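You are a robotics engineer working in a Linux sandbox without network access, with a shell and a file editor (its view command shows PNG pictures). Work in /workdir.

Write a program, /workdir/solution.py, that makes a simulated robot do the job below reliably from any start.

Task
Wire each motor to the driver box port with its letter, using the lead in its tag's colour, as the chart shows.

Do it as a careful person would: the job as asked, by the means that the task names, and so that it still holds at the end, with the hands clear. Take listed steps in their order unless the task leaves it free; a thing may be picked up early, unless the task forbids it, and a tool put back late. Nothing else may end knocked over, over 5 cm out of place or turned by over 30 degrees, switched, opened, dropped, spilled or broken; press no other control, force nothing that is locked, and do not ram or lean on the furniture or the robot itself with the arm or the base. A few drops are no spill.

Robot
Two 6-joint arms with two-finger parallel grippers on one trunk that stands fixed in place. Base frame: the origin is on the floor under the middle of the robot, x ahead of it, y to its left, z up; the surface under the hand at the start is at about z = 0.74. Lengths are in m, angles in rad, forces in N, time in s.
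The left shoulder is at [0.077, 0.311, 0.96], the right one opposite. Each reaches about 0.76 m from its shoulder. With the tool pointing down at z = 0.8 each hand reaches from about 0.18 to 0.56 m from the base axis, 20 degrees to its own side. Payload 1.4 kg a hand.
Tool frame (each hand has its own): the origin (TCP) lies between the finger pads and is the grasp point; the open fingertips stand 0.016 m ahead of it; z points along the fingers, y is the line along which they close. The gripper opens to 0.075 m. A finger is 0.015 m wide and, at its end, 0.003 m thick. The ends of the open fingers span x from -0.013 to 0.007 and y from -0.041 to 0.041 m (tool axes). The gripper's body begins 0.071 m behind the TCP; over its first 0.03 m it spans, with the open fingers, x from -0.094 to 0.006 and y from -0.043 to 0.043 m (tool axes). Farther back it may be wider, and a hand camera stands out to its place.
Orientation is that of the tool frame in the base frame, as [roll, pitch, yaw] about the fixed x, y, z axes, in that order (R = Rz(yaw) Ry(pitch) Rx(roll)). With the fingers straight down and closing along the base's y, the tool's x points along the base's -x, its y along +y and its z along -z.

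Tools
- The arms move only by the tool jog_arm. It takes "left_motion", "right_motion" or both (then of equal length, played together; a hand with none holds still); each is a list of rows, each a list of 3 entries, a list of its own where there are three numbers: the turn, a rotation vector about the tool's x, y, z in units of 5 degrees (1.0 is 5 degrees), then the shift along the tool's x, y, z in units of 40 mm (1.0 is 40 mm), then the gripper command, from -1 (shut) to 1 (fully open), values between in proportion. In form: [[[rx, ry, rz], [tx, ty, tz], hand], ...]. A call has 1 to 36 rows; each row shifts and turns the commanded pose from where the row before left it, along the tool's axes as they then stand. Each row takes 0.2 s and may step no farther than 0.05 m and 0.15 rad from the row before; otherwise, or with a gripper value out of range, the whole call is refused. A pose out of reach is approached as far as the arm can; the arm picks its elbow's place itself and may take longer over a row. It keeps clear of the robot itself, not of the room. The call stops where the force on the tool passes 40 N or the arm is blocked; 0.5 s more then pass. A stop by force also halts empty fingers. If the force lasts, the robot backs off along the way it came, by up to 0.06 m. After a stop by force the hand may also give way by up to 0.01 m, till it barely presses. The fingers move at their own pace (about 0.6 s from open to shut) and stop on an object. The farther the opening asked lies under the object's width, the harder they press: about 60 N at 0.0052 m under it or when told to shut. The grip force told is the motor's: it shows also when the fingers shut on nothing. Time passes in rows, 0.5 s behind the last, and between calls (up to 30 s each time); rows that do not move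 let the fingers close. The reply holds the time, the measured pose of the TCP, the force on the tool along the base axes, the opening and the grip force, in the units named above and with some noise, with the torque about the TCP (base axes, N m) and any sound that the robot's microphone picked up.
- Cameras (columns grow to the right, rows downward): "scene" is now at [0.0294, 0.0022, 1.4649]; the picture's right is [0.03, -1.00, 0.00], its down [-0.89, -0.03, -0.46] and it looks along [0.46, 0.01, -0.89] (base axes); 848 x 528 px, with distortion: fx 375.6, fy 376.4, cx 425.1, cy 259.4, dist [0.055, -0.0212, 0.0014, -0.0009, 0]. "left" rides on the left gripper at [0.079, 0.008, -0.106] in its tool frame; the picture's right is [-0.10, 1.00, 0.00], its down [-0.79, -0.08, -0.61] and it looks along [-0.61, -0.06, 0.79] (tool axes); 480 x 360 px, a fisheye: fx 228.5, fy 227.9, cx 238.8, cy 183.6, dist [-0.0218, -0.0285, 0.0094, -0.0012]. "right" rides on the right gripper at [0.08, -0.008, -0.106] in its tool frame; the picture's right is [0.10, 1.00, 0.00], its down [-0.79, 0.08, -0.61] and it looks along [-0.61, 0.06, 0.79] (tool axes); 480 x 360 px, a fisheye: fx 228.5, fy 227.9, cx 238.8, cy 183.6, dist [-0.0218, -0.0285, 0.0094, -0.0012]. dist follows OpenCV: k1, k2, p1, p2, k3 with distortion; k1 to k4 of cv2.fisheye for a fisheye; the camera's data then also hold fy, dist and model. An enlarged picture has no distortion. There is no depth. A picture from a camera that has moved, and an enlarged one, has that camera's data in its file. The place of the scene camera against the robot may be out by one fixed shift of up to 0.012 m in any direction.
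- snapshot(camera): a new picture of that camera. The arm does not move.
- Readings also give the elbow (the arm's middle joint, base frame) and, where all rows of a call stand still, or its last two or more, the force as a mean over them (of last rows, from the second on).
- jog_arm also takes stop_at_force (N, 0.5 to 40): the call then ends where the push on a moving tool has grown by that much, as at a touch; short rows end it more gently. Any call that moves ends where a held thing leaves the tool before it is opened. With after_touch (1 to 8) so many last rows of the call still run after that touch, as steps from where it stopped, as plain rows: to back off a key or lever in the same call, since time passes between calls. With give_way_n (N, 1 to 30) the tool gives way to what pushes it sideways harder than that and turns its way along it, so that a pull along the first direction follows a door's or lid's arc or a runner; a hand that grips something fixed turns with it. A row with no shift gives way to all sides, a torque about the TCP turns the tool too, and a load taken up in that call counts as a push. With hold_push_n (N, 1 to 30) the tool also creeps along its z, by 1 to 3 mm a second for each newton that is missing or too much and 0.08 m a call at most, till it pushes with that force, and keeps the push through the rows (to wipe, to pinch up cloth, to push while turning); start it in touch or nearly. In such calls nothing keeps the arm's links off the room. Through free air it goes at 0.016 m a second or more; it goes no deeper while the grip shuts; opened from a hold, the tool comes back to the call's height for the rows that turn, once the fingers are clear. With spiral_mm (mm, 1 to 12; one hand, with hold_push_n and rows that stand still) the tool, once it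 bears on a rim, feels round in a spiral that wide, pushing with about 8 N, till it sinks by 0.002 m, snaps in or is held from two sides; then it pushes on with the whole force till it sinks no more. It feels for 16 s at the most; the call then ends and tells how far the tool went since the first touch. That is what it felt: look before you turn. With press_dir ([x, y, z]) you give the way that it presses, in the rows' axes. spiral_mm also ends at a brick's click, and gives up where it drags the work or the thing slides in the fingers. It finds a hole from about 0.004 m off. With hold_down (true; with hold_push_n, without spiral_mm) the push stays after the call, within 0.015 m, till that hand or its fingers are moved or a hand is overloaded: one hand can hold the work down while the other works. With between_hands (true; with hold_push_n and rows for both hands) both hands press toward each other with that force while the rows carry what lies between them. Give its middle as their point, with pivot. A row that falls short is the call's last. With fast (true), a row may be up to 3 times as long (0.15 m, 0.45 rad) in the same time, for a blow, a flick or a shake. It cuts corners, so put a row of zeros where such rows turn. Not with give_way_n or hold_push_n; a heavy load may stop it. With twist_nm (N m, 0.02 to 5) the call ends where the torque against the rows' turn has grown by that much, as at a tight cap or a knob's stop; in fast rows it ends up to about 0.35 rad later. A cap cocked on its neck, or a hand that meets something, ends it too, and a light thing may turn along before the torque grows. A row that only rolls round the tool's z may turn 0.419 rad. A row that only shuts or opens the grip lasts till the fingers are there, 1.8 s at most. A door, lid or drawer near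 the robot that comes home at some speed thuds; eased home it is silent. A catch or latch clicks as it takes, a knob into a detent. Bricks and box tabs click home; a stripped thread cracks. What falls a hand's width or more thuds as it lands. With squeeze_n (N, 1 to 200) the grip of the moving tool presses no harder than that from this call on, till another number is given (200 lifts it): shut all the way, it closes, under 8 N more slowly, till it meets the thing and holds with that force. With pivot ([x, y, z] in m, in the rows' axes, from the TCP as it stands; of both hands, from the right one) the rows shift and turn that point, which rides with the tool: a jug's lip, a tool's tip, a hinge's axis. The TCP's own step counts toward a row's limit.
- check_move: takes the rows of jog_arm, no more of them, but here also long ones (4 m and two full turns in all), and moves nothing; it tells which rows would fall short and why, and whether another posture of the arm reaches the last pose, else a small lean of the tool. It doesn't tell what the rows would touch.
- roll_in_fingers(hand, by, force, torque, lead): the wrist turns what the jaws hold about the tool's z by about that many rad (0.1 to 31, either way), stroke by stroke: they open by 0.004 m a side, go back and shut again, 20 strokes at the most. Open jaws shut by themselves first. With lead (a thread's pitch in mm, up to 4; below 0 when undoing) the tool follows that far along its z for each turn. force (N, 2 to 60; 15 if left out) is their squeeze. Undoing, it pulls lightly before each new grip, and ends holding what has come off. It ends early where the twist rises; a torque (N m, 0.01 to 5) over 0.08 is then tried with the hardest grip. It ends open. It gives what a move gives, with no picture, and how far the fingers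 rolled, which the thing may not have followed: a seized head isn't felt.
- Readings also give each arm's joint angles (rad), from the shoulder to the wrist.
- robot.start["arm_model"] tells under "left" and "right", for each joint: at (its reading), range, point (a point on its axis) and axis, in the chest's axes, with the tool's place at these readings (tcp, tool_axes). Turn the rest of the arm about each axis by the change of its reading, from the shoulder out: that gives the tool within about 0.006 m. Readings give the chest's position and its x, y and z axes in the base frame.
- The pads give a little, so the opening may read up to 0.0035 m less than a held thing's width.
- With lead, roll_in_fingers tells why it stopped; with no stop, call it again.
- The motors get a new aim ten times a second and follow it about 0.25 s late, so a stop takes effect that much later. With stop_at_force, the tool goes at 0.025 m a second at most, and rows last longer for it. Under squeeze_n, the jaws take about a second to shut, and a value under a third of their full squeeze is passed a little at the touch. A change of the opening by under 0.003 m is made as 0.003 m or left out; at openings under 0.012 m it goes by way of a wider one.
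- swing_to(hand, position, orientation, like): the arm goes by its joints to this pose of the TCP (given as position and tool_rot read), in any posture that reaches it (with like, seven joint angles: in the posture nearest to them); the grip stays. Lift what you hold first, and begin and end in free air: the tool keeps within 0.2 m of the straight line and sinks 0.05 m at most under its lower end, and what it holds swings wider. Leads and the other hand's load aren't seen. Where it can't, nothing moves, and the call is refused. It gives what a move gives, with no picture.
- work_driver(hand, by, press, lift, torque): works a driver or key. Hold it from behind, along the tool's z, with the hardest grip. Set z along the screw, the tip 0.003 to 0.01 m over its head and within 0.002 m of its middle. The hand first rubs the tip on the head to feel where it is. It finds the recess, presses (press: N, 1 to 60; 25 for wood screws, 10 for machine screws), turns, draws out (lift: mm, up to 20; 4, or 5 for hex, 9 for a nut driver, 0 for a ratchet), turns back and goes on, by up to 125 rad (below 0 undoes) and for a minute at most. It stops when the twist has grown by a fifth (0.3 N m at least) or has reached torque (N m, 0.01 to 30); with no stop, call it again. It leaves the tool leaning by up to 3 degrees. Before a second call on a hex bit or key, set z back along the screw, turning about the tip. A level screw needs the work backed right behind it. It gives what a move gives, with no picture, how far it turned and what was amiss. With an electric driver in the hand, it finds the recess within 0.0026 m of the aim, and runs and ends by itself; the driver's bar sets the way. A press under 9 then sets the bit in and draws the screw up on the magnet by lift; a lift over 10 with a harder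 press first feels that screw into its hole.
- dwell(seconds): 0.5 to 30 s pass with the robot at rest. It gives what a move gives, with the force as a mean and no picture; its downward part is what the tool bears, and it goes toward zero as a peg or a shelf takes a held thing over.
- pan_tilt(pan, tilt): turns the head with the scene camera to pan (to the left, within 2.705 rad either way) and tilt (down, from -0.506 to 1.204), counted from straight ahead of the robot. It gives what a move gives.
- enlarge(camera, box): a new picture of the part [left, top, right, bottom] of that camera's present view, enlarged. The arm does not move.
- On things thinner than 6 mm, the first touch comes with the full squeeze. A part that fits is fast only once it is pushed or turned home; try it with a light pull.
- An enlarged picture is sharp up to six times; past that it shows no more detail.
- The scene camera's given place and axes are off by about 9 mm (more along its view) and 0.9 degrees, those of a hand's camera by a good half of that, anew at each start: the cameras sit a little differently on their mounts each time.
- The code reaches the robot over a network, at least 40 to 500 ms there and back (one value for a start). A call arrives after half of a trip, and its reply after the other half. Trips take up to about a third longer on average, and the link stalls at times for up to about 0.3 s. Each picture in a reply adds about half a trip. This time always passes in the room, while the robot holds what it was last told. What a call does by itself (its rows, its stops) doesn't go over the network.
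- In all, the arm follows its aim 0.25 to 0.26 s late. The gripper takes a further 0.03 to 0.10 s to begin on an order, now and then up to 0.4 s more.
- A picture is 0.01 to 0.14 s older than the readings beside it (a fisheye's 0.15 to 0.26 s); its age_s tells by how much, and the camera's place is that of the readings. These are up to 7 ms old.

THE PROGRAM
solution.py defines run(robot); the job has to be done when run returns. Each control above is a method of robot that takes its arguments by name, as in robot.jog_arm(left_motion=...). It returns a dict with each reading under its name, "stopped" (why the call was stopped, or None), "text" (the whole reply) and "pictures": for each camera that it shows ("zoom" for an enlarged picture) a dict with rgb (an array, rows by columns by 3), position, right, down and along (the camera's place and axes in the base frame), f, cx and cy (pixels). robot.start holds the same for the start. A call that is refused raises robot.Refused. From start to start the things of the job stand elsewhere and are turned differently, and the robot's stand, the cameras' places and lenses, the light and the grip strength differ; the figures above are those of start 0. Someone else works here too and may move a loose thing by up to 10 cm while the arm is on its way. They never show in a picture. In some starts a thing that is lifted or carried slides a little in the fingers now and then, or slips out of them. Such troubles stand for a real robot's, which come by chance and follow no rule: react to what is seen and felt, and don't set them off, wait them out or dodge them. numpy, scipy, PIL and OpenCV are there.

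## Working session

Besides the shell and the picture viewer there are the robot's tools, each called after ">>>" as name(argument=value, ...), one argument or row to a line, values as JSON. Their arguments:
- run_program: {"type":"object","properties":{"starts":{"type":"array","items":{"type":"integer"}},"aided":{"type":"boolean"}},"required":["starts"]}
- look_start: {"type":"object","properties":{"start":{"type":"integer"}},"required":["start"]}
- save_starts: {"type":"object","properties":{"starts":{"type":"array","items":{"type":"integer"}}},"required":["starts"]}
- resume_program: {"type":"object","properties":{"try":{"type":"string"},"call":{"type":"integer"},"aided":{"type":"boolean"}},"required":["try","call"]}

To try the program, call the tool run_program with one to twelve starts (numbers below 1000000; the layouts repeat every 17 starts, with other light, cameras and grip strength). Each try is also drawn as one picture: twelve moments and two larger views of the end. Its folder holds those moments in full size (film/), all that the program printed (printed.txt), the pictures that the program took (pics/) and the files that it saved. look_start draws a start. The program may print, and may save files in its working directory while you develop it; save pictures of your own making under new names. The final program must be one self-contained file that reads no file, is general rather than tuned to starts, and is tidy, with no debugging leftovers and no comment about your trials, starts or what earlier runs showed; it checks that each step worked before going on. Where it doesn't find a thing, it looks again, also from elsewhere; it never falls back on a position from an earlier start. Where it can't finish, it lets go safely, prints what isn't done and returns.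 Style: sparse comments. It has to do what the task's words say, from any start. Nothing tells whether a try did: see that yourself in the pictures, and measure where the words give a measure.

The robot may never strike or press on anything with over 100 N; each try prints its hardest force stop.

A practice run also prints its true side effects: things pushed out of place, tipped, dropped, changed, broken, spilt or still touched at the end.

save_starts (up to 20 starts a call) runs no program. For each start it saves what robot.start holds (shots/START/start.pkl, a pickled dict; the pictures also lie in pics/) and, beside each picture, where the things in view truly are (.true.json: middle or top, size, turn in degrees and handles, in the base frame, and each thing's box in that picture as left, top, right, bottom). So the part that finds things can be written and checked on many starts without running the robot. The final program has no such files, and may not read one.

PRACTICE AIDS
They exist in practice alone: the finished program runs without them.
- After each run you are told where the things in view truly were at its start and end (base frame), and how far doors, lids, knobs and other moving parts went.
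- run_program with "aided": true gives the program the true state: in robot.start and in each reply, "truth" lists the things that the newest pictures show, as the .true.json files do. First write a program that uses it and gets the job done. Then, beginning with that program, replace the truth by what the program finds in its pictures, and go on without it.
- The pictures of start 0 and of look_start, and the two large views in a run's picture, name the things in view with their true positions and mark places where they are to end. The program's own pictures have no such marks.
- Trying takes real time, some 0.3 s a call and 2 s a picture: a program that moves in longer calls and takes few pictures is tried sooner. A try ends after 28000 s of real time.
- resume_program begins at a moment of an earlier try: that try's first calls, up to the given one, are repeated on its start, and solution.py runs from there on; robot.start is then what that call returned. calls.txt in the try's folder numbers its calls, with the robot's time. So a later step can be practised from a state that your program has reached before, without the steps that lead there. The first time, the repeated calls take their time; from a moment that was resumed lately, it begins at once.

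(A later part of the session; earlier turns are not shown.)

>>> run_program(
  starts=[7],
)

```text
start 7: the program ran to its end; ended at 70 s after 103 calls; force stops 0; side effects: none; picture: runs/006_start7/film.png
truly, at the start (base frame, m): red lead middle [0.573, -0.321, 0.743]; red plug middle [0.676, -0.314, 0.746], turned -103.0 degrees; red plug middle [0.663, -0.373, 0.746], turned -103.0 degrees; yellow lead middle [0.412, 0.503, 0.743]; yellow plug middle [0.512, 0.474, 0.746], turned -123.0 degrees; yellow plug middle [0.479, 0.424, 0.746], turned -123.0 degrees; green lead middle [0.424, -0.5, 0.743]; green plug middle [0.524, -0.474, 0.746], turned -59.0 degrees; green plug middle [0.493, -0.423, 0.746], turned -59.0 degrees; blue lead middle [0.58, 0.343, 0.743]; blue plug middle [0.677, 0.308, 0.746], turned -93.0 degrees; blue plug middle [0.681, 0.368, 0.746], turned -93.0 degrees
truly, at the end (base frame, m): red lead middle [0.573, -0.321, 0.743]; red plug middle [0.676, -0.314, 0.746], turned -103.0 degrees; red plug middle [0.663, -0.373, 0.746], turned -103.0 degrees; green lead middle [0.424, -0.5, 0.743]; green plug middle [0.524, -0.474, 0.746], turned -59.0 degrees; green plug middle [0.493, -0.423, 0.746], turned -59.0 degrees; blue lead middle [0.58, 0.343, 0.743]; blue plug middle [0.677, 0.308, 0.746], turned -93.0 degrees; blue plug middle [0.681, 0.368, 0.746], turned -93.0 degrees; wiring chart middle [0.728, 0.034, 0.873], turned -98.0 degrees
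.2  6.  -3.2] off [-16.4  15.7  -2.5] skew [ 1.1 -0.3  3.3] dq [-3.6 -7.1  1.  -4.5 -2.5 -3.8] 0.80
cmd [0. 4. 0.] read [-3.   5.3 -3.8] off [-16.   15.7  -1.7] skew [ 0.7 -0.2  2.8] dq [-2.5 -4.2 -7.5  1.5 -1.8 -1.1] 0.75
cmd [0. 2. 0.] read [-2.6  3.9 -2.7] off [-17.   15.8  -1.5] skew [ 0.2 -0.1  2.2] dq [  0.1   0.5 -11.4   4.6   1.7   1.5] 0.80
cmd [ 0. -0.  0.] read [-0.4  3.1 -1.1] off [-18.4  14.6  -1.5] skew [ 0.1 -0.   2.1] dq [  4.8   3.1 -10.4   5.7   1.3   2.1] 0.78
cmd [ 0. -2.  0.] read [-0.1 -0.6  0.1] off [-18.5  17.4  -2.1] skew [ 0.4 -0.9  2.3] dq [ 2.3  4.6 -9.2  8.   0.9  2.6] 0.80
cmd [ 0. -2.  2.] read [-0.9 -0.9  1.1] off [-17.3  16.2  -1.6] skew [0.1 0.  2. ] dq [  1.2   3.3 -10.8   9.6   2.6   3.1] 0.85
cmd [ 0. -2.  4.] read [-1.2  0.1  0.7] off [-17.6  15.7  -1.5] skew [-0. -0.  2.] dq [  2.8  -1.7 -11.5  11.1   3.9   4.5] 0.83
cmd [ 0. -2.  6.] read [-2.4 -0.2  0.9] off [-17.3  16.1  -1.7] skew [0.1 0.  2.1] dq [  0.2  -5.9 -10.9   9.3   2.    2. ] 0.84
cmd [ 0. -2.  4.] read [-1.3  1.8  0.3] off [-18.8  11.7  -0.7] skew [-1.3  0.1  1.1] dq [ 5.5 -2.7 -9.2  3.1  3.7  2.7] 0.78
cmd [ 0. -2.  2.] read [-2.6 -0.   0.5] off [-17.4  15.8  -1.1] skew [0.1 0.  2.1] dq [ 0.3  2.9 -9.4 -0.9  2.   2.1] 0.84
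cmd [ 0. -2.  0.] read [-2.1 -0.8  0.7] off [-17.1  16.1  -1.2] skew [0.2 0.  2.1] dq [-0.5  6.2 -5.7 -6.   1.2  0.5] 0.84
cmd [ 0. -2. -2.] read [-0.9 -1.4  0.5] off [-16.9  16.3  -1.5] skew [0.5 0.  2.4] dq [ 0.3  9.9 -6.2 -1.9  2.2  2.2] 0.84
cmd [ 3. -2. -2.] read [ 0.8 -1.1 -1.8] off [-17.9  15.3  -1.4] skew [ 0.5 -0.   2.5] dq [ -1.1   6.8 -10.6   1.8   0.6  -2.2] 0.89
cmd [ 6. -2. -2.] read [ 5.2 -2.9 -0.1] off [-18.2  13.5  -1.6] skew [-0.  0.  2.] dq [-3.1  7.3 -6.5  4.4 -2.1 -2. ] 0.91
cmd [ 9. -2. -2.] read [ 8.5 -2.2 -0.6] off [-18.5  13.6  -1.2] skew [-0.  -0.1  2.1] dq [-1.6  6.6 -7.7  6.1 -2.4 -2.4] 0.88
cmd [12. -2. -2.] read [11.6 -2.1 -0.7] off [-18.3  13.7  -1.3] skew [ 0.1 -0.   2.2] dq [-2.   6.6 -9.1  8.5 -4.5 -2.4] 0.90
cmd [15. -2. -2.] read [14.9 -1.6 -0.7] off [-18.2  13.8  -1.3] skew [0.1 0.  2.1] dq [-2.   6.5 -9.4  9.  -8.1 -2.4] 0.91
cmd [12. -2. -2.] read [13.2 -1.5 -1.4] off [-17.7  14.5  -1.8] skew [-0.2  0.   2. ] dq [ 0.8  0.4  0.   2.9 -4.5  0.6] 0.85
cmd [ 9. -2. -2.] read [ 9.5 -0.3 -4.1] off [-17.2  15.8  -1.8] skew [-0.1  0.1  2. ] dq [ 2.  -6.   2.3 -1.1 -3.5  2.8] 0.85
cmd [ 6. -2. -2.] read [ 6.   0.5 -6.1] off [-17.5  16.4  -2.1] skew [-0.1  0.1  1.9] dq [ 3.3 -9.7  1.   0.2 -1.4  4.2] 0.83
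```

```bash
cd /workdir; d=$(ls -d runs/* | tail -1); head -28 $d/printed.txt
```

```text
fingers False [0. 0. 0.]
cmd [0. 0. 0.] read [-1.3 -0.  -0.2] off [ 0.8 17.5  9.5] skew [-1.1 -3.7  0. ] dq [ -0.    4.4 -10.5  10.3   4.4   4. ] 0.66
cmd [0. 2. 0.] read [0.1 2.  0.2] off [ 0.7 17.5  9.4] skew [-1.1 -3.6  0.1] dq [ 2.1  3.2 -7.4 11.7  6.6  6.6] 0.70
cmd [0. 4. 0.] read [-0.   3.2  0.6] off [ 0.4 17.3  9.2] skew [-1.2 -3.5  0.1] dq [ 3.1  5.1 -8.4 10.2  5.3  7.2] 0.66
cmd [0. 6. 0.] read [0.3 5.1 1.2] off [ 0.8 17.7  9.3] skew [-1.1 -3.5  0.1] dq [ 4.4  6.7 -8.1  9.4  7.8  8.7] 0.62
cmd [0. 4. 0.] read [0.4 4.9 1.3] off [ 0.6 17.9  9.3] skew [-1.2 -3.4  0. ] dq [ 0.1  4.6 -4.2  7.6  5.1  5.1] 0.59
cmd [0. 2. 0.] read [0.6 3.6 0.8] off [ 0.  19.   9.5] skew [-1.3 -3.4 -0.1] dq [-2.3  0.9  0.4  3.9  1.4  0.8] 0.61
cmd [0. 0. 0.] read [-1.   0.8 -0.7] off [ 0.1 19.4  9. ] skew [-1.3 -3.5 -0.2] dq [-2.3 -0.8 -1.6  0.6  0.9 -1. ] 0.67
cmd [ 0. -2.  0.] read [-2.1 -2.1 -2.6] off [-0.3 19.   9.1] skew [-1.3 -3.6 -0.2] dq [-2.7 -5.  -1.8 -1.8 -2.1 -1.5] 0.65
cmd [ 0. -2.  2.] read [-1.2 -3.1 -0.8] off [-0.2 18.9  8.5] skew [-1.3 -3.6 -0.2] dq [-0.1 -5.8 -3.2  3.5 -2.9 -0.1] 0.60
cmd [ 0. -2.  4.] read [-0.3 -2.9  1.5] off [-0.2 19.1  8.8] skew [-1.3 -3.6 -0.1] dq [ 0.4 -5.8 -3.8  8.6 -2.8  0.6] 0.67
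cmd [ 0. -2.  6.] read [-1.6 -2.8  2.2] off [ 0.3 18.5  8.7] skew [-1.3 -3.7 -0.1] dq [-1.1 -7.7 -5.4  7.6 -2.9 -0.2] 0.65
cmd [ 0. -2.  4.] read [-1.7 -3.1  2.4] off [ 0.3 18.7  9. ] skew [-1.3 -3.6 -0.1] dq [-0.5 -1.1 -4.7  0.3 -2.6  0.3] 0.64
cmd [ 0. -2.  2.] read [-0.8 -3.   2.5] off [ 0.1 18.9  9.3] skew [-1.2 -3.6 -0.1] dq [ 0.2  4.  -3.9 -0.9 -2.4  1.3] 0.66
cmd [ 0. -2.  0.] read [-0.1 -1.9  3.1] off [ 0.  18.3  9.2] skew [-1.3 -3.6 -0.1] dq [-1.9  9.9 -2.4 -3.5 -4.1 -0.1] 0.69
cmd [ 0. -2. -2.] read [-0.2 -2.5  0.9] off [ 0.3 18.9  9.3] skew [-1.3 -3.6 -0.2] dq [-0.2  9.4 -1.1 -7.1 -2.7 -0.3] 0.66
cmd [ 3. -2. -2.] read [ 1.3 -2.4 -1.5] off [-0.1 18.5  9.4] skew [-1.3 -3.6 -0.2] dq [-2.7  5.2 -5.9 -1.2 -4.9 -1.4] 0.60
cmd [ 6. -2. -2.] read [ 5.8 -1.4  0.2] off [-0.6 19.1  9.5] skew [-1.2 -3.7 -0.2] dq [-3.   7.1 -2.7 -0.7 -4.8 -2.8] 0.62
cmd [ 9. -2. -2.] read [ 8.5 -1.5 -0.1] off [-0.2 19.   9.7] skew [-1.3 -3.7 -0.1] dq [-4.   7.4 -6.   3.6 -7.1 -3.3] 0.65
cmd [12. -2. -2.] read [12.1 -1.8  1.2] off [-0.2 18.8  9.4] skew [-1.3 -3.6 -0.1] dq [-2.4 10.7 -5.9  2.9 -5.9 -1.4] 0.65
cmd [15. -2. -2.] read [14.6 -1.7  0.4] off [ 0.  18.6  9.5] skew [-1.2 -3.6 -0.1] dq [-2.9  9.8 -9.   7.2 -5.1 -0. ] 0.67
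cmd [12. -2. -2.] read [12.9 -2.4 -1.1] off [ 0.2 18.4  9.1] skew [-1.3 -3.6 -0.2] dq [-0.5  1.4  0.1  1.9 -5.8 -0. ] 0.68
cmd [ 9. -2. -2.] read [ 9.5 -2.8 -3.5] off [ 1.  17.5  9.1] skew [-1.  -3.6  0. ] dq [ 1.  -5.9  3.4 -0.3 -1.9  4.7] 0.68
cmd [ 6. -2. -2.] read [ 5.5 -4.2 -4.4] off [ 1.  17.2  8.6] skew [-1.1 -3.7  0. ] dq [ 2.8 -6.5  2.1 -3.9 -1.8  6.5] 0.67
fingers False [0. 0. 0.]
cmd [ 0. -0.  0.] read [0.4 0.6 0.4] off [-17.1  16.   -1. ] skew [ 0.2 -0.   2. ] dq [ 1.7  2.7 -4.2  5.2  1.2  3.2] 0.80
cmd [0. 2. 0.] read [1.8 2.2 1.3] off [-18.7  12.2  -1.7] skew [-1.3  0.1  1.1] dq [3.  1.1 2.6 1.  0.9 1.2] 0.77
cmd [0. 4. 0.] read [-0.4  3.6 -1.4] off [-18.3  14.6  -1.6] skew [0.1 0.  2.1] dq [-1.3 -4.2  1.9 -0.5 -0.6 -1.6] 0.82
```

```bash
cd /workdir && ls -la . src exp runs && cat build.sh && cat src/0_head.py src/a_geom.py src/b_edges.py
```

```text
.:
total 96
drwxr-xr-x 10 agent agent  4096 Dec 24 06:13 .
drwxr-xr-x 22 root  root   4096 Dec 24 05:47 ..
drwxr-xr-x  2 agent agent  4096 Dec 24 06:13 __pycache__
-rwxr-xr-x  1 agent agent   313 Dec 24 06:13 build.sh
drwxr-xr-x  2 agent agent  4096 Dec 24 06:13 exp
-rw-r--r--  1 agent agent   776 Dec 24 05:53 geo.py
-rw-r--r--  1 agent agent  1357 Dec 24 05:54 kin.py
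-rw-r--r--  1 agent agent   780 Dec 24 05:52 mont.py
drwxr-xr-x  2 agent agent  4096 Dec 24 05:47 pics
drwxr-xr-x  7 agent agent  4096 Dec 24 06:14 runs
drwxr-xr-x 19 agent agent  4096 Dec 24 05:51 shots
-rw-r--r--  1 agent agent 33218 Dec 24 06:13 solution.py
drwxr-xr-x  2 agent agent  4096 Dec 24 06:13 src
drwxr-xr-x  3 agent agent  4096 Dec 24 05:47 start0
drwxr-xr-x  2 agent agent  4096 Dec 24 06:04 tmp

exp:
total 56
drwxr-xr-x  2 agent agent 4096 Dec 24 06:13 .
drwxr-xr-x 10 agent agent 4096 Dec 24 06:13 ..
-rw-r--r--  1 agent agent 2251 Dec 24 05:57 base.py
-rw-r--r--  1 agent agent 4598 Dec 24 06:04 click.py
-rw-r--r--  1 agent agent 1710 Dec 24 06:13 e2.py
-rw-r--r--  1 agent agent 1616 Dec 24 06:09 fingerfit.py
-rw-r--r--  1 agent agent 1228 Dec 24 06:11 lib.py
-rw-r--r--  1 agent agent 4669 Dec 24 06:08 plugfit.py
-rw-r--r--  1 agent agent 1072 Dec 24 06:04 rect.py
-rw-r--r--  1 agent agent 5093 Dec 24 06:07 rigfit.py
-rw-r--r--  1 agent agent 1884 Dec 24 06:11 t1.py

runs:
total 28
drwxr-xr-x  7 agent agent 4096 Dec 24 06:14 .
drwxr-xr-x 10 agent agent 4096 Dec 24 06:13 ..
drwxr-xr-x  4 agent agent 4096 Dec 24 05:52 002_start7
drwxr-xr-x  4 agent agent 4096 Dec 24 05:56 003_start7
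drwxr-xr-x  4 agent agent 4096 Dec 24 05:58 004_start7
drwxr-xr-x  4 agent agent 4096 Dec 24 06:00 005_start7
drwxr-xr-x  4 agent agent 4096 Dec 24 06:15 006_start7

src:
total 52
drwxr-xr-x  2 agent agent 4096 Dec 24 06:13 .
drwxr-xr-x 10 agent agent 4096 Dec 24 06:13 ..
-rw-r--r--  1 agent agent  256 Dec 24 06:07 0_head.py
-rw-r--r--  1 agent agent 4908 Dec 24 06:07 a_geom.py
-rw-r--r--  1 agent agent 8730 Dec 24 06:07 b_edges.py
-rw-r--r--  1 agent agent 6995 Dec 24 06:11 c_models.py
-rw-r--r--  1 agent agent 3225 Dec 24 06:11 d_scene.py
-rw-r--r--  1 agent agent 7382 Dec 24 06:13 e_hand.py
#!/bin/bash
# build.sh [extra files]: concatenates src (+extras) into solution.py
cd /workdir
python3 - "$@" <<'PY'
import sys,glob
parts=[open(f).read().strip('\n') for f in sorted(glob.glob('src/*.py'))+sys.argv[1:]]
open('solution.py','w').write('\n\n\n'.join(parts)+'\n')
PY
python3 -m py_compile solution.py
"""Wires each motor to the driver box port with its letter, using the lead in its tag's colour."""
import itertools

import cv2
import numpy as np
from scipy.ndimage import gaussian_filter1d
from scipy.spatial.transform import Rotation

PIXEL_ORIGIN = 0.5
MM = 0.001
UP = np.array([0.0, 0.0, 1.0])


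def pose(rot=None, at=(0, 0, 0)):
    out = np.eye(4)
    out[:3, :3] = np.eye(3) if rot is None else rot
    out[:3, 3] = at
    return out


def inverse(frame):
    return pose(frame[:3, :3].T, -frame[:3, :3].T @ frame[:3, 3])


def apply(frame, points):
    return np.asarray(points, float) @ frame[:3, :3].T + frame[:3, 3]


def turn(vector):
    return Rotation.from_rotvec(vector).as_matrix()


def turn_of(rot):
    return Rotation.from_matrix(rot).as_rotvec()


def flat(x, y, z, yaw):
    return pose(turn([0, 0, yaw]), (x, y, z))


def heading(frame):
    return float(np.arctan2(frame[1, 0], frame[0, 0]))


def wrap(angle):
    return (angle + np.pi) % (2 * np.pi) - np.pi


def norm(vectors):
    return np.linalg.norm(vectors, axis=-1)


def unit(vectors):
    vectors = np.asarray(vectors, float)
    return vectors / np.maximum(norm(vectors), 1e-12)[..., None]


def grid(*axes):
    return np.stack(np.meshgrid(*axes, indexing="ij"), -1).reshape(-1, len(axes))


def camera_pose(picture):
    axes = np.array([picture["right"], picture["down"], picture["along"]], float).T
    return pose(Rotation.from_matrix(axes).as_matrix(), picture["position"])


class View:
    """A picture together with its camera's pose in some frame."""

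    def __init__(self, picture, camera=None):
        self.rgb = np.asarray(picture["rgb"], np.float32)
        self.camera = camera_pose(picture) if camera is None else camera
        self.focal = np.array([picture["f"], picture.get("fy", picture["f"])], float)
        self.centre = np.array([picture["cx"], picture["cy"]], float) - PIXEL_ORIGIN
        self.model = picture.get("model")
        self.dist = np.array(picture.get("dist", np.zeros(5)), float)
        self.size = np.array(self.rgb.shape[1::-1])
        self.blocked = np.zeros(self.rgb.shape[:2], np.float32)
        self.layers = {}

    @property
    def eye(self):
        return self.camera[:3, 3]

    def project(self, points):
        local = (np.asarray(points, float) - self.eye) @ self.camera[:3, :3]
        k = self.dist
        if self.model == "fisheye":
            radius = np.maximum(norm(local[..., :2]), 1e-9)
            angle = np.minimum(np.arctan2(radius, local[..., 2]), 1.7)
            a2 = angle * angle
            bent = angle * (1 + a2 * (k[0] + a2 * (k[1] + a2 * (k[2] + a2 * k[3]))))
            return local[..., :2] * (bent / radius)[..., None] * self.focal + self.centre
        xy = local[..., :2] / np.maximum(local[..., 2:], 1e-4)
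        if self.model == "radial":
            x, y = xy[..., 0], xy[..., 1]
            r2 = np.minimum(x * x + y * y, 3.0)
            gain = 1 + r2 * (k[0] + r2 * (k[1] + r2 * k[4]))
            xy = np.stack([x * gain + 2 * k[2] * x * y + k[3] * (r2 + 2 * x * x),
                           y * gain + 2 * k[3] * x * y + k[2] * (r2 + 2 * y * y)], -1)
        return xy * self.focal + self.centre

    def rays(self, pixels):
        xy = ((np.asarray(pixels, float) - self.centre) / self.focal).reshape(-1, 1, 2)
        if self.model == "fisheye":
            xy = cv2.fisheye.undistortPoints(xy, np.eye(3), self.dist)
        elif self.model == "radial":
            xy = cv2.undistortPoints(xy, np.eye(3), self.dist)
        return unit(np.c_[xy[:, 0], np.ones(len(xy))] @ self.camera[:3, :3].T)

    def sees(self, pixels, margin=3):
        inside = np.all((pixels >= margin) & (pixels <= self.size - 1 - margin), -1)
        if self.model == "fisheye":
            inside &= norm((pixels - self.centre) / self.focal) < 0.98
        return inside & (sample(self.blocked, pixels) < 0.01)

    def layer(self, name):
        """'white' is high on pale things only; a colour's name gives that colour's strength."""
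        if name not in self.layers:
            if name == "grey":
                self.layers[name] = self.rgb.mean(2)
            elif name == "white":
                self.layers[name] = cv2.GaussianBlur(self.rgb, (0, 0), 0.5).min(2)
            else:
                self.layers[name] = colour_strength(self.rgb, name)
        return self.layers[name]


def sample(image, pixels):
    pixels = np.clip(np.asarray(pixels, np.float32), -1e4, 1e4)
    listed = pixels.reshape(-1, 2)
    count = len(listed)
    padded = np.pad(listed, ((0, 512 - count % 512), (0, 0))).reshape(-1, 512, 2)
    values = cv2.remap(image, padded, None, cv2.INTER_LINEAR, borderMode=cv2.BORDER_REPLICATE)
    return values.reshape((-1,) + image.shape[2:])[:count].reshape(pixels.shape[:-1] + image.shape[2:])


def colour_strength(rgb, colour):
    red, green, blue = np.moveaxis(rgb, -1, 0)
    if colour == "red":
        return red - np.maximum(green, blue) - np.maximum(green - blue, 0)
    if colour == "yellow":
        return np.minimum(red, 1.2 * green) - blue
    if colour == "green":
        return green - np.maximum(red, blue)
    return blue - 0.5 * (red + green)
class Edges:
    """Points on a model's edges, each with its tangent and the direction of its darker side."""

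    def __init__(self, rows):
        self.rows = np.asarray(rows, float).reshape(-1, 4, 3)
        self.points, self.along, self.dark, self.facing = np.moveaxis(self.rows, 1, 0)

    @staticmethod
    def join(parts):
        return Edges(np.concatenate([part.rows for part in parts]))

    def pick(self, chosen):
        return Edges(self.rows[chosen])


def line_edges(start, end, dark, facing=(0, 0, 0), pitch=2 * MM, trim=0.8 * MM):
    start, end = np.asarray(start, float), np.asarray(end, float)
    length = norm(end - start) - 2 * trim
    count = max(1, int(round(length / pitch))) if length > 0 else 0
    along = unit(end - start)
    return Edges([[start + along * (trim + length * (i + 0.5) / count), along, dark, facing] for i in range(count)])


def polygon_edges(corners, facing, dark_inside=True, **spacing):
    corners, facing = np.asarray(corners, float), np.asarray(facing, float)
    following = np.roll(corners, -1, 0)
    side = np.sign(np.cross(corners, following).sum(0) @ facing) * (1 if dark_inside else -1)
    return Edges.join([line_edges(a, b, side * np.cross(facing, unit(b - a)), facing, **spacing)
                       for a, b in zip(corners, following)])


def ring_edges(centre, axis, radius, count):
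    """A circle that is darker outside."""
    first = unit(np.cross(axis, (0.3, 1, 0.2)))
    outward = Rotation.from_rotvec(np.outer(np.arange(count) * 2 * np.pi / count, axis)).apply(first)
    return Edges([[centre + radius * out, np.cross(axis, out), out, axis] for out in outward])


def outline_edges(low, high, rounding, eye, dark_inside=False, **spacing):
    """The silhouette of a rounded box as seen from eye."""
    bounds = np.array([np.add(low, rounding), np.subtract(high, rounding)])
    parts = []
    for axis in range(3):
        a, b = (axis + 1) % 3, (axis + 2) % 3
        for i, j in ((0, 0), (0, 1), (1, 0), (1, 1)):
            start, corner = bounds[0].copy(), np.zeros(3)
            start[[a, b]] = bounds[i, a], bounds[j, b]
            corner[[a, b]] = 2 * i - 1, 2 * j - 1
            shown = corner * (eye - start) > rounding
            if shown[a] == shown[b]:
                continue
            end = start.copy()
            end[axis] = bounds[1, axis]
            out = unit(np.cross(end - start, eye - start))
            out *= np.sign(out @ corner)
            parts.append(line_edges(start + rounding * out, end + rounding * out, -out if dark_inside else out, **spacing))
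    return Edges.join(parts) if parts else Edges([])


def hidden_by(boxes, points, eye, slack=0.7 * MM):
    """Which points lie behind one of the boxes (low, high) as seen from eye."""
    boxes = np.asarray(boxes)
    rays = (eye - points)[:, None]
    rays = np.where(np.abs(rays) < 1e-9, 1e-9, rays)
    near = (boxes[:, 0] + slack - points[:, None]) / rays
    far = (boxes[:, 1] - slack - points[:, None]) / rays
    enter, leave = np.minimum(near, far).max(2), np.maximum(near, far).min(2)
    return np.any((enter < leave) & (leave > 0) & (enter < 1), 1)


class Trace:
    """A model's edges as they fall into one view."""

    def __init__(self, view, frame, edges, layer):
        rot = frame[:3, :3]
        points = apply(frame, edges.points)
        pixels = view.project(points)
        slope = np.stack([view.project(points + 1e-5 * axis) - pixels for axis in rot.T], -1) / 1e-5
        scale = np.linalg.norm(slope, axis=(1, 2)) / np.sqrt(2)
        along = np.einsum("nij,nj->ni", slope, edges.along)
        across = unit(along[:, ::-1] * (1, -1))
        darkward = np.einsum("ni,nij,nj->n", across, slope, edges.dark) / np.maximum(scale, 1e-9)
        across *= np.sign(darkward)[:, None]
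        frontal = np.einsum("ni,ni->n", edges.facing @ rot.T, unit(view.eye - points))
        keep = view.sees(pixels) & (np.abs(darkward) > 0.28) & (norm(along) > 0.25 * scale)
        keep &= (frontal > 0.2) | ~edges.facing.any(1)
        self.view, self.image, self.kept = view, view.layer(layer), keep
        self.points, self.pixels, self.scale = edges.points[keep], pixels[keep], scale[keep]
        self.along, self.across = along[keep], across[keep]
        shift = np.einsum("ni,nij->nj", self.across, slope[keep])
        self.jacobian = np.c_[shift, np.cross(self.points, shift)]

    def search(self, coarseness):
        """For each point: how far off the picture's edge lies, its contrast, and the step (pixels)."""
        step = np.maximum(0.2 * MM * self.scale, 0.4) * coarseness
        offsets = np.arange(-13, 14)
        run = unit(self.along) * np.maximum(0.4 * MM * norm(self.along), 0.6)[:, None]
        spots = (self.pixels[:, None, None] + (step[:, None] * offsets)[:, :, None, None] * self.across[:, None, None]
                 + np.arange(-2, 3)[:, None] * run[:, None, None])
        profile = sample(self.image, spots).mean(2)
        fall = -gaussian_filter1d(profile, 1.6, axis=1, order=1, mode="nearest") * 4.0
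        peaks = (fall[:, 1:-1] >= fall[:, :-2]) & (fall[:, 1:-1] > fall[:, 2:])
        favour = np.exp(-0.5 * (offsets[1:-1] / 5.5) ** 2) * (np.abs(offsets[1:-1]) <= 10)
        best = np.argmax(np.sqrt(np.maximum(fall[:, 1:-1], 0)) * peaks * favour, 1) + 1
        rows = np.arange(len(best))
        before, top, after = fall[rows, best - 1], fall[rows, best], fall[rows, best + 1]
        fraction = np.clip(0.5 * (after - before) / np.maximum(2 * top - before - after, 1e-6), -0.5, 0.5)
        return (offsets[best] + fraction) * step, np.where(best > 2, np.maximum(top, 0), 0), step


class Fit:
    def __init__(self, frame, share, support, spread):
        self.frame, self.share, self.support, self.spread = frame, share, support, spread


def fit_model(views, model, frame, leeway, stages=(3, 2, 1.4, 1, 1), contrast=14.0):
    """Refines a model's pose on its edges.

    model(eye) lists (edges, layer); leeway is the doubt about frame, along and about its own axes.
    """
    prior = np.diag(np.asarray(leeway, float) ** -2.0)
    first, share, support, normal = frame, 0.0, 0, prior
    for coarseness in stages:
        parts = model(apply(inverse(frame), views[0].eye))
        traces = [Trace(view, frame, edges, layer) for view in views for edges, layer in parts if len(edges.rows)]
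        traces = [trace for trace in traces if len(trace.points)]
        if not traces:
            return Fit(frame, 0.0, 0, np.linalg.inv(prior))
        offset, strength, step = np.concatenate([trace.search(coarseness) for trace in traces], 1)
        jacobian = np.concatenate([trace.jacobian for trace in traces]) / step[:, None]
        offset = offset / step
        trust = np.clip(strength / contrast - 0.3, 0, 1)
        gone = inverse(first) @ frame
        gone = np.r_[gone[:3, 3], turn_of(gone[:3, :3])]
        change = np.zeros(6)
        for width in (8, 5, 3.5, 2.5, 2.5):
            miss = offset - jacobian @ change
            weight = trust * np.maximum(1 - (miss / width) ** 2, 0) ** 2
            normal = jacobian.T @ (jacobian * weight[:, None]) + prior
            change = np.linalg.solve(normal, jacobian.T @ (weight * offset) - prior @ gone)
        frame = frame @ pose(turn(change[3:]), change[:3])
        agreed = (np.abs(offset - jacobian @ change) < 1.5) & (trust > 0.2)
        share, support = float(agreed.mean()), int(agreed.sum())
    return Fit(frame, share, support, np.linalg.inv(normal))


def slide_model(view, parts, frame, reach):
    """Turns the model about the camera to where its edges meet the most contrast."""
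    votes, scale = 0.0, None
    for edges, layer in parts:
        trace = Trace(view, frame, edges, layer)
        if not len(trace.points):
            continue
        if scale is None:
            scale, middle = float(np.median(trace.scale)), trace.pixels.mean(0)
            stride = max(1.0, 0.6 * MM * scale)
            span = np.arange(-round(reach * scale / stride), round(reach * scale / stride) + 1) * stride
            shifts = grid(span, span)
        smooth = cv2.GaussianBlur(trace.image, (0, 0), stride)
        slope = np.dstack([cv2.Sobel(smooth, cv2.CV_32F, 1, 0), cv2.Sobel(smooth, cv2.CV_32F, 0, 1)]) * stride / 3
        slope *= (view.blocked < 0.01)[..., None]
        thin = slice(None, None, 1 + len(trace.points) // 250)
        fall = -np.einsum("snk,nk->sn", sample(slope, trace.pixels[thin] + shifts[:, None]), trace.across[thin])
        votes = votes + np.tanh(fall / 15).sum(1)
    if scale is None:
        return frame
    before, after = view.rays([middle, middle + shifts[np.argmax(votes)]])
    return pose(at=view.eye) @ pose(turn(np.cross(before, after))) @ pose(at=-view.eye) @ frame
```

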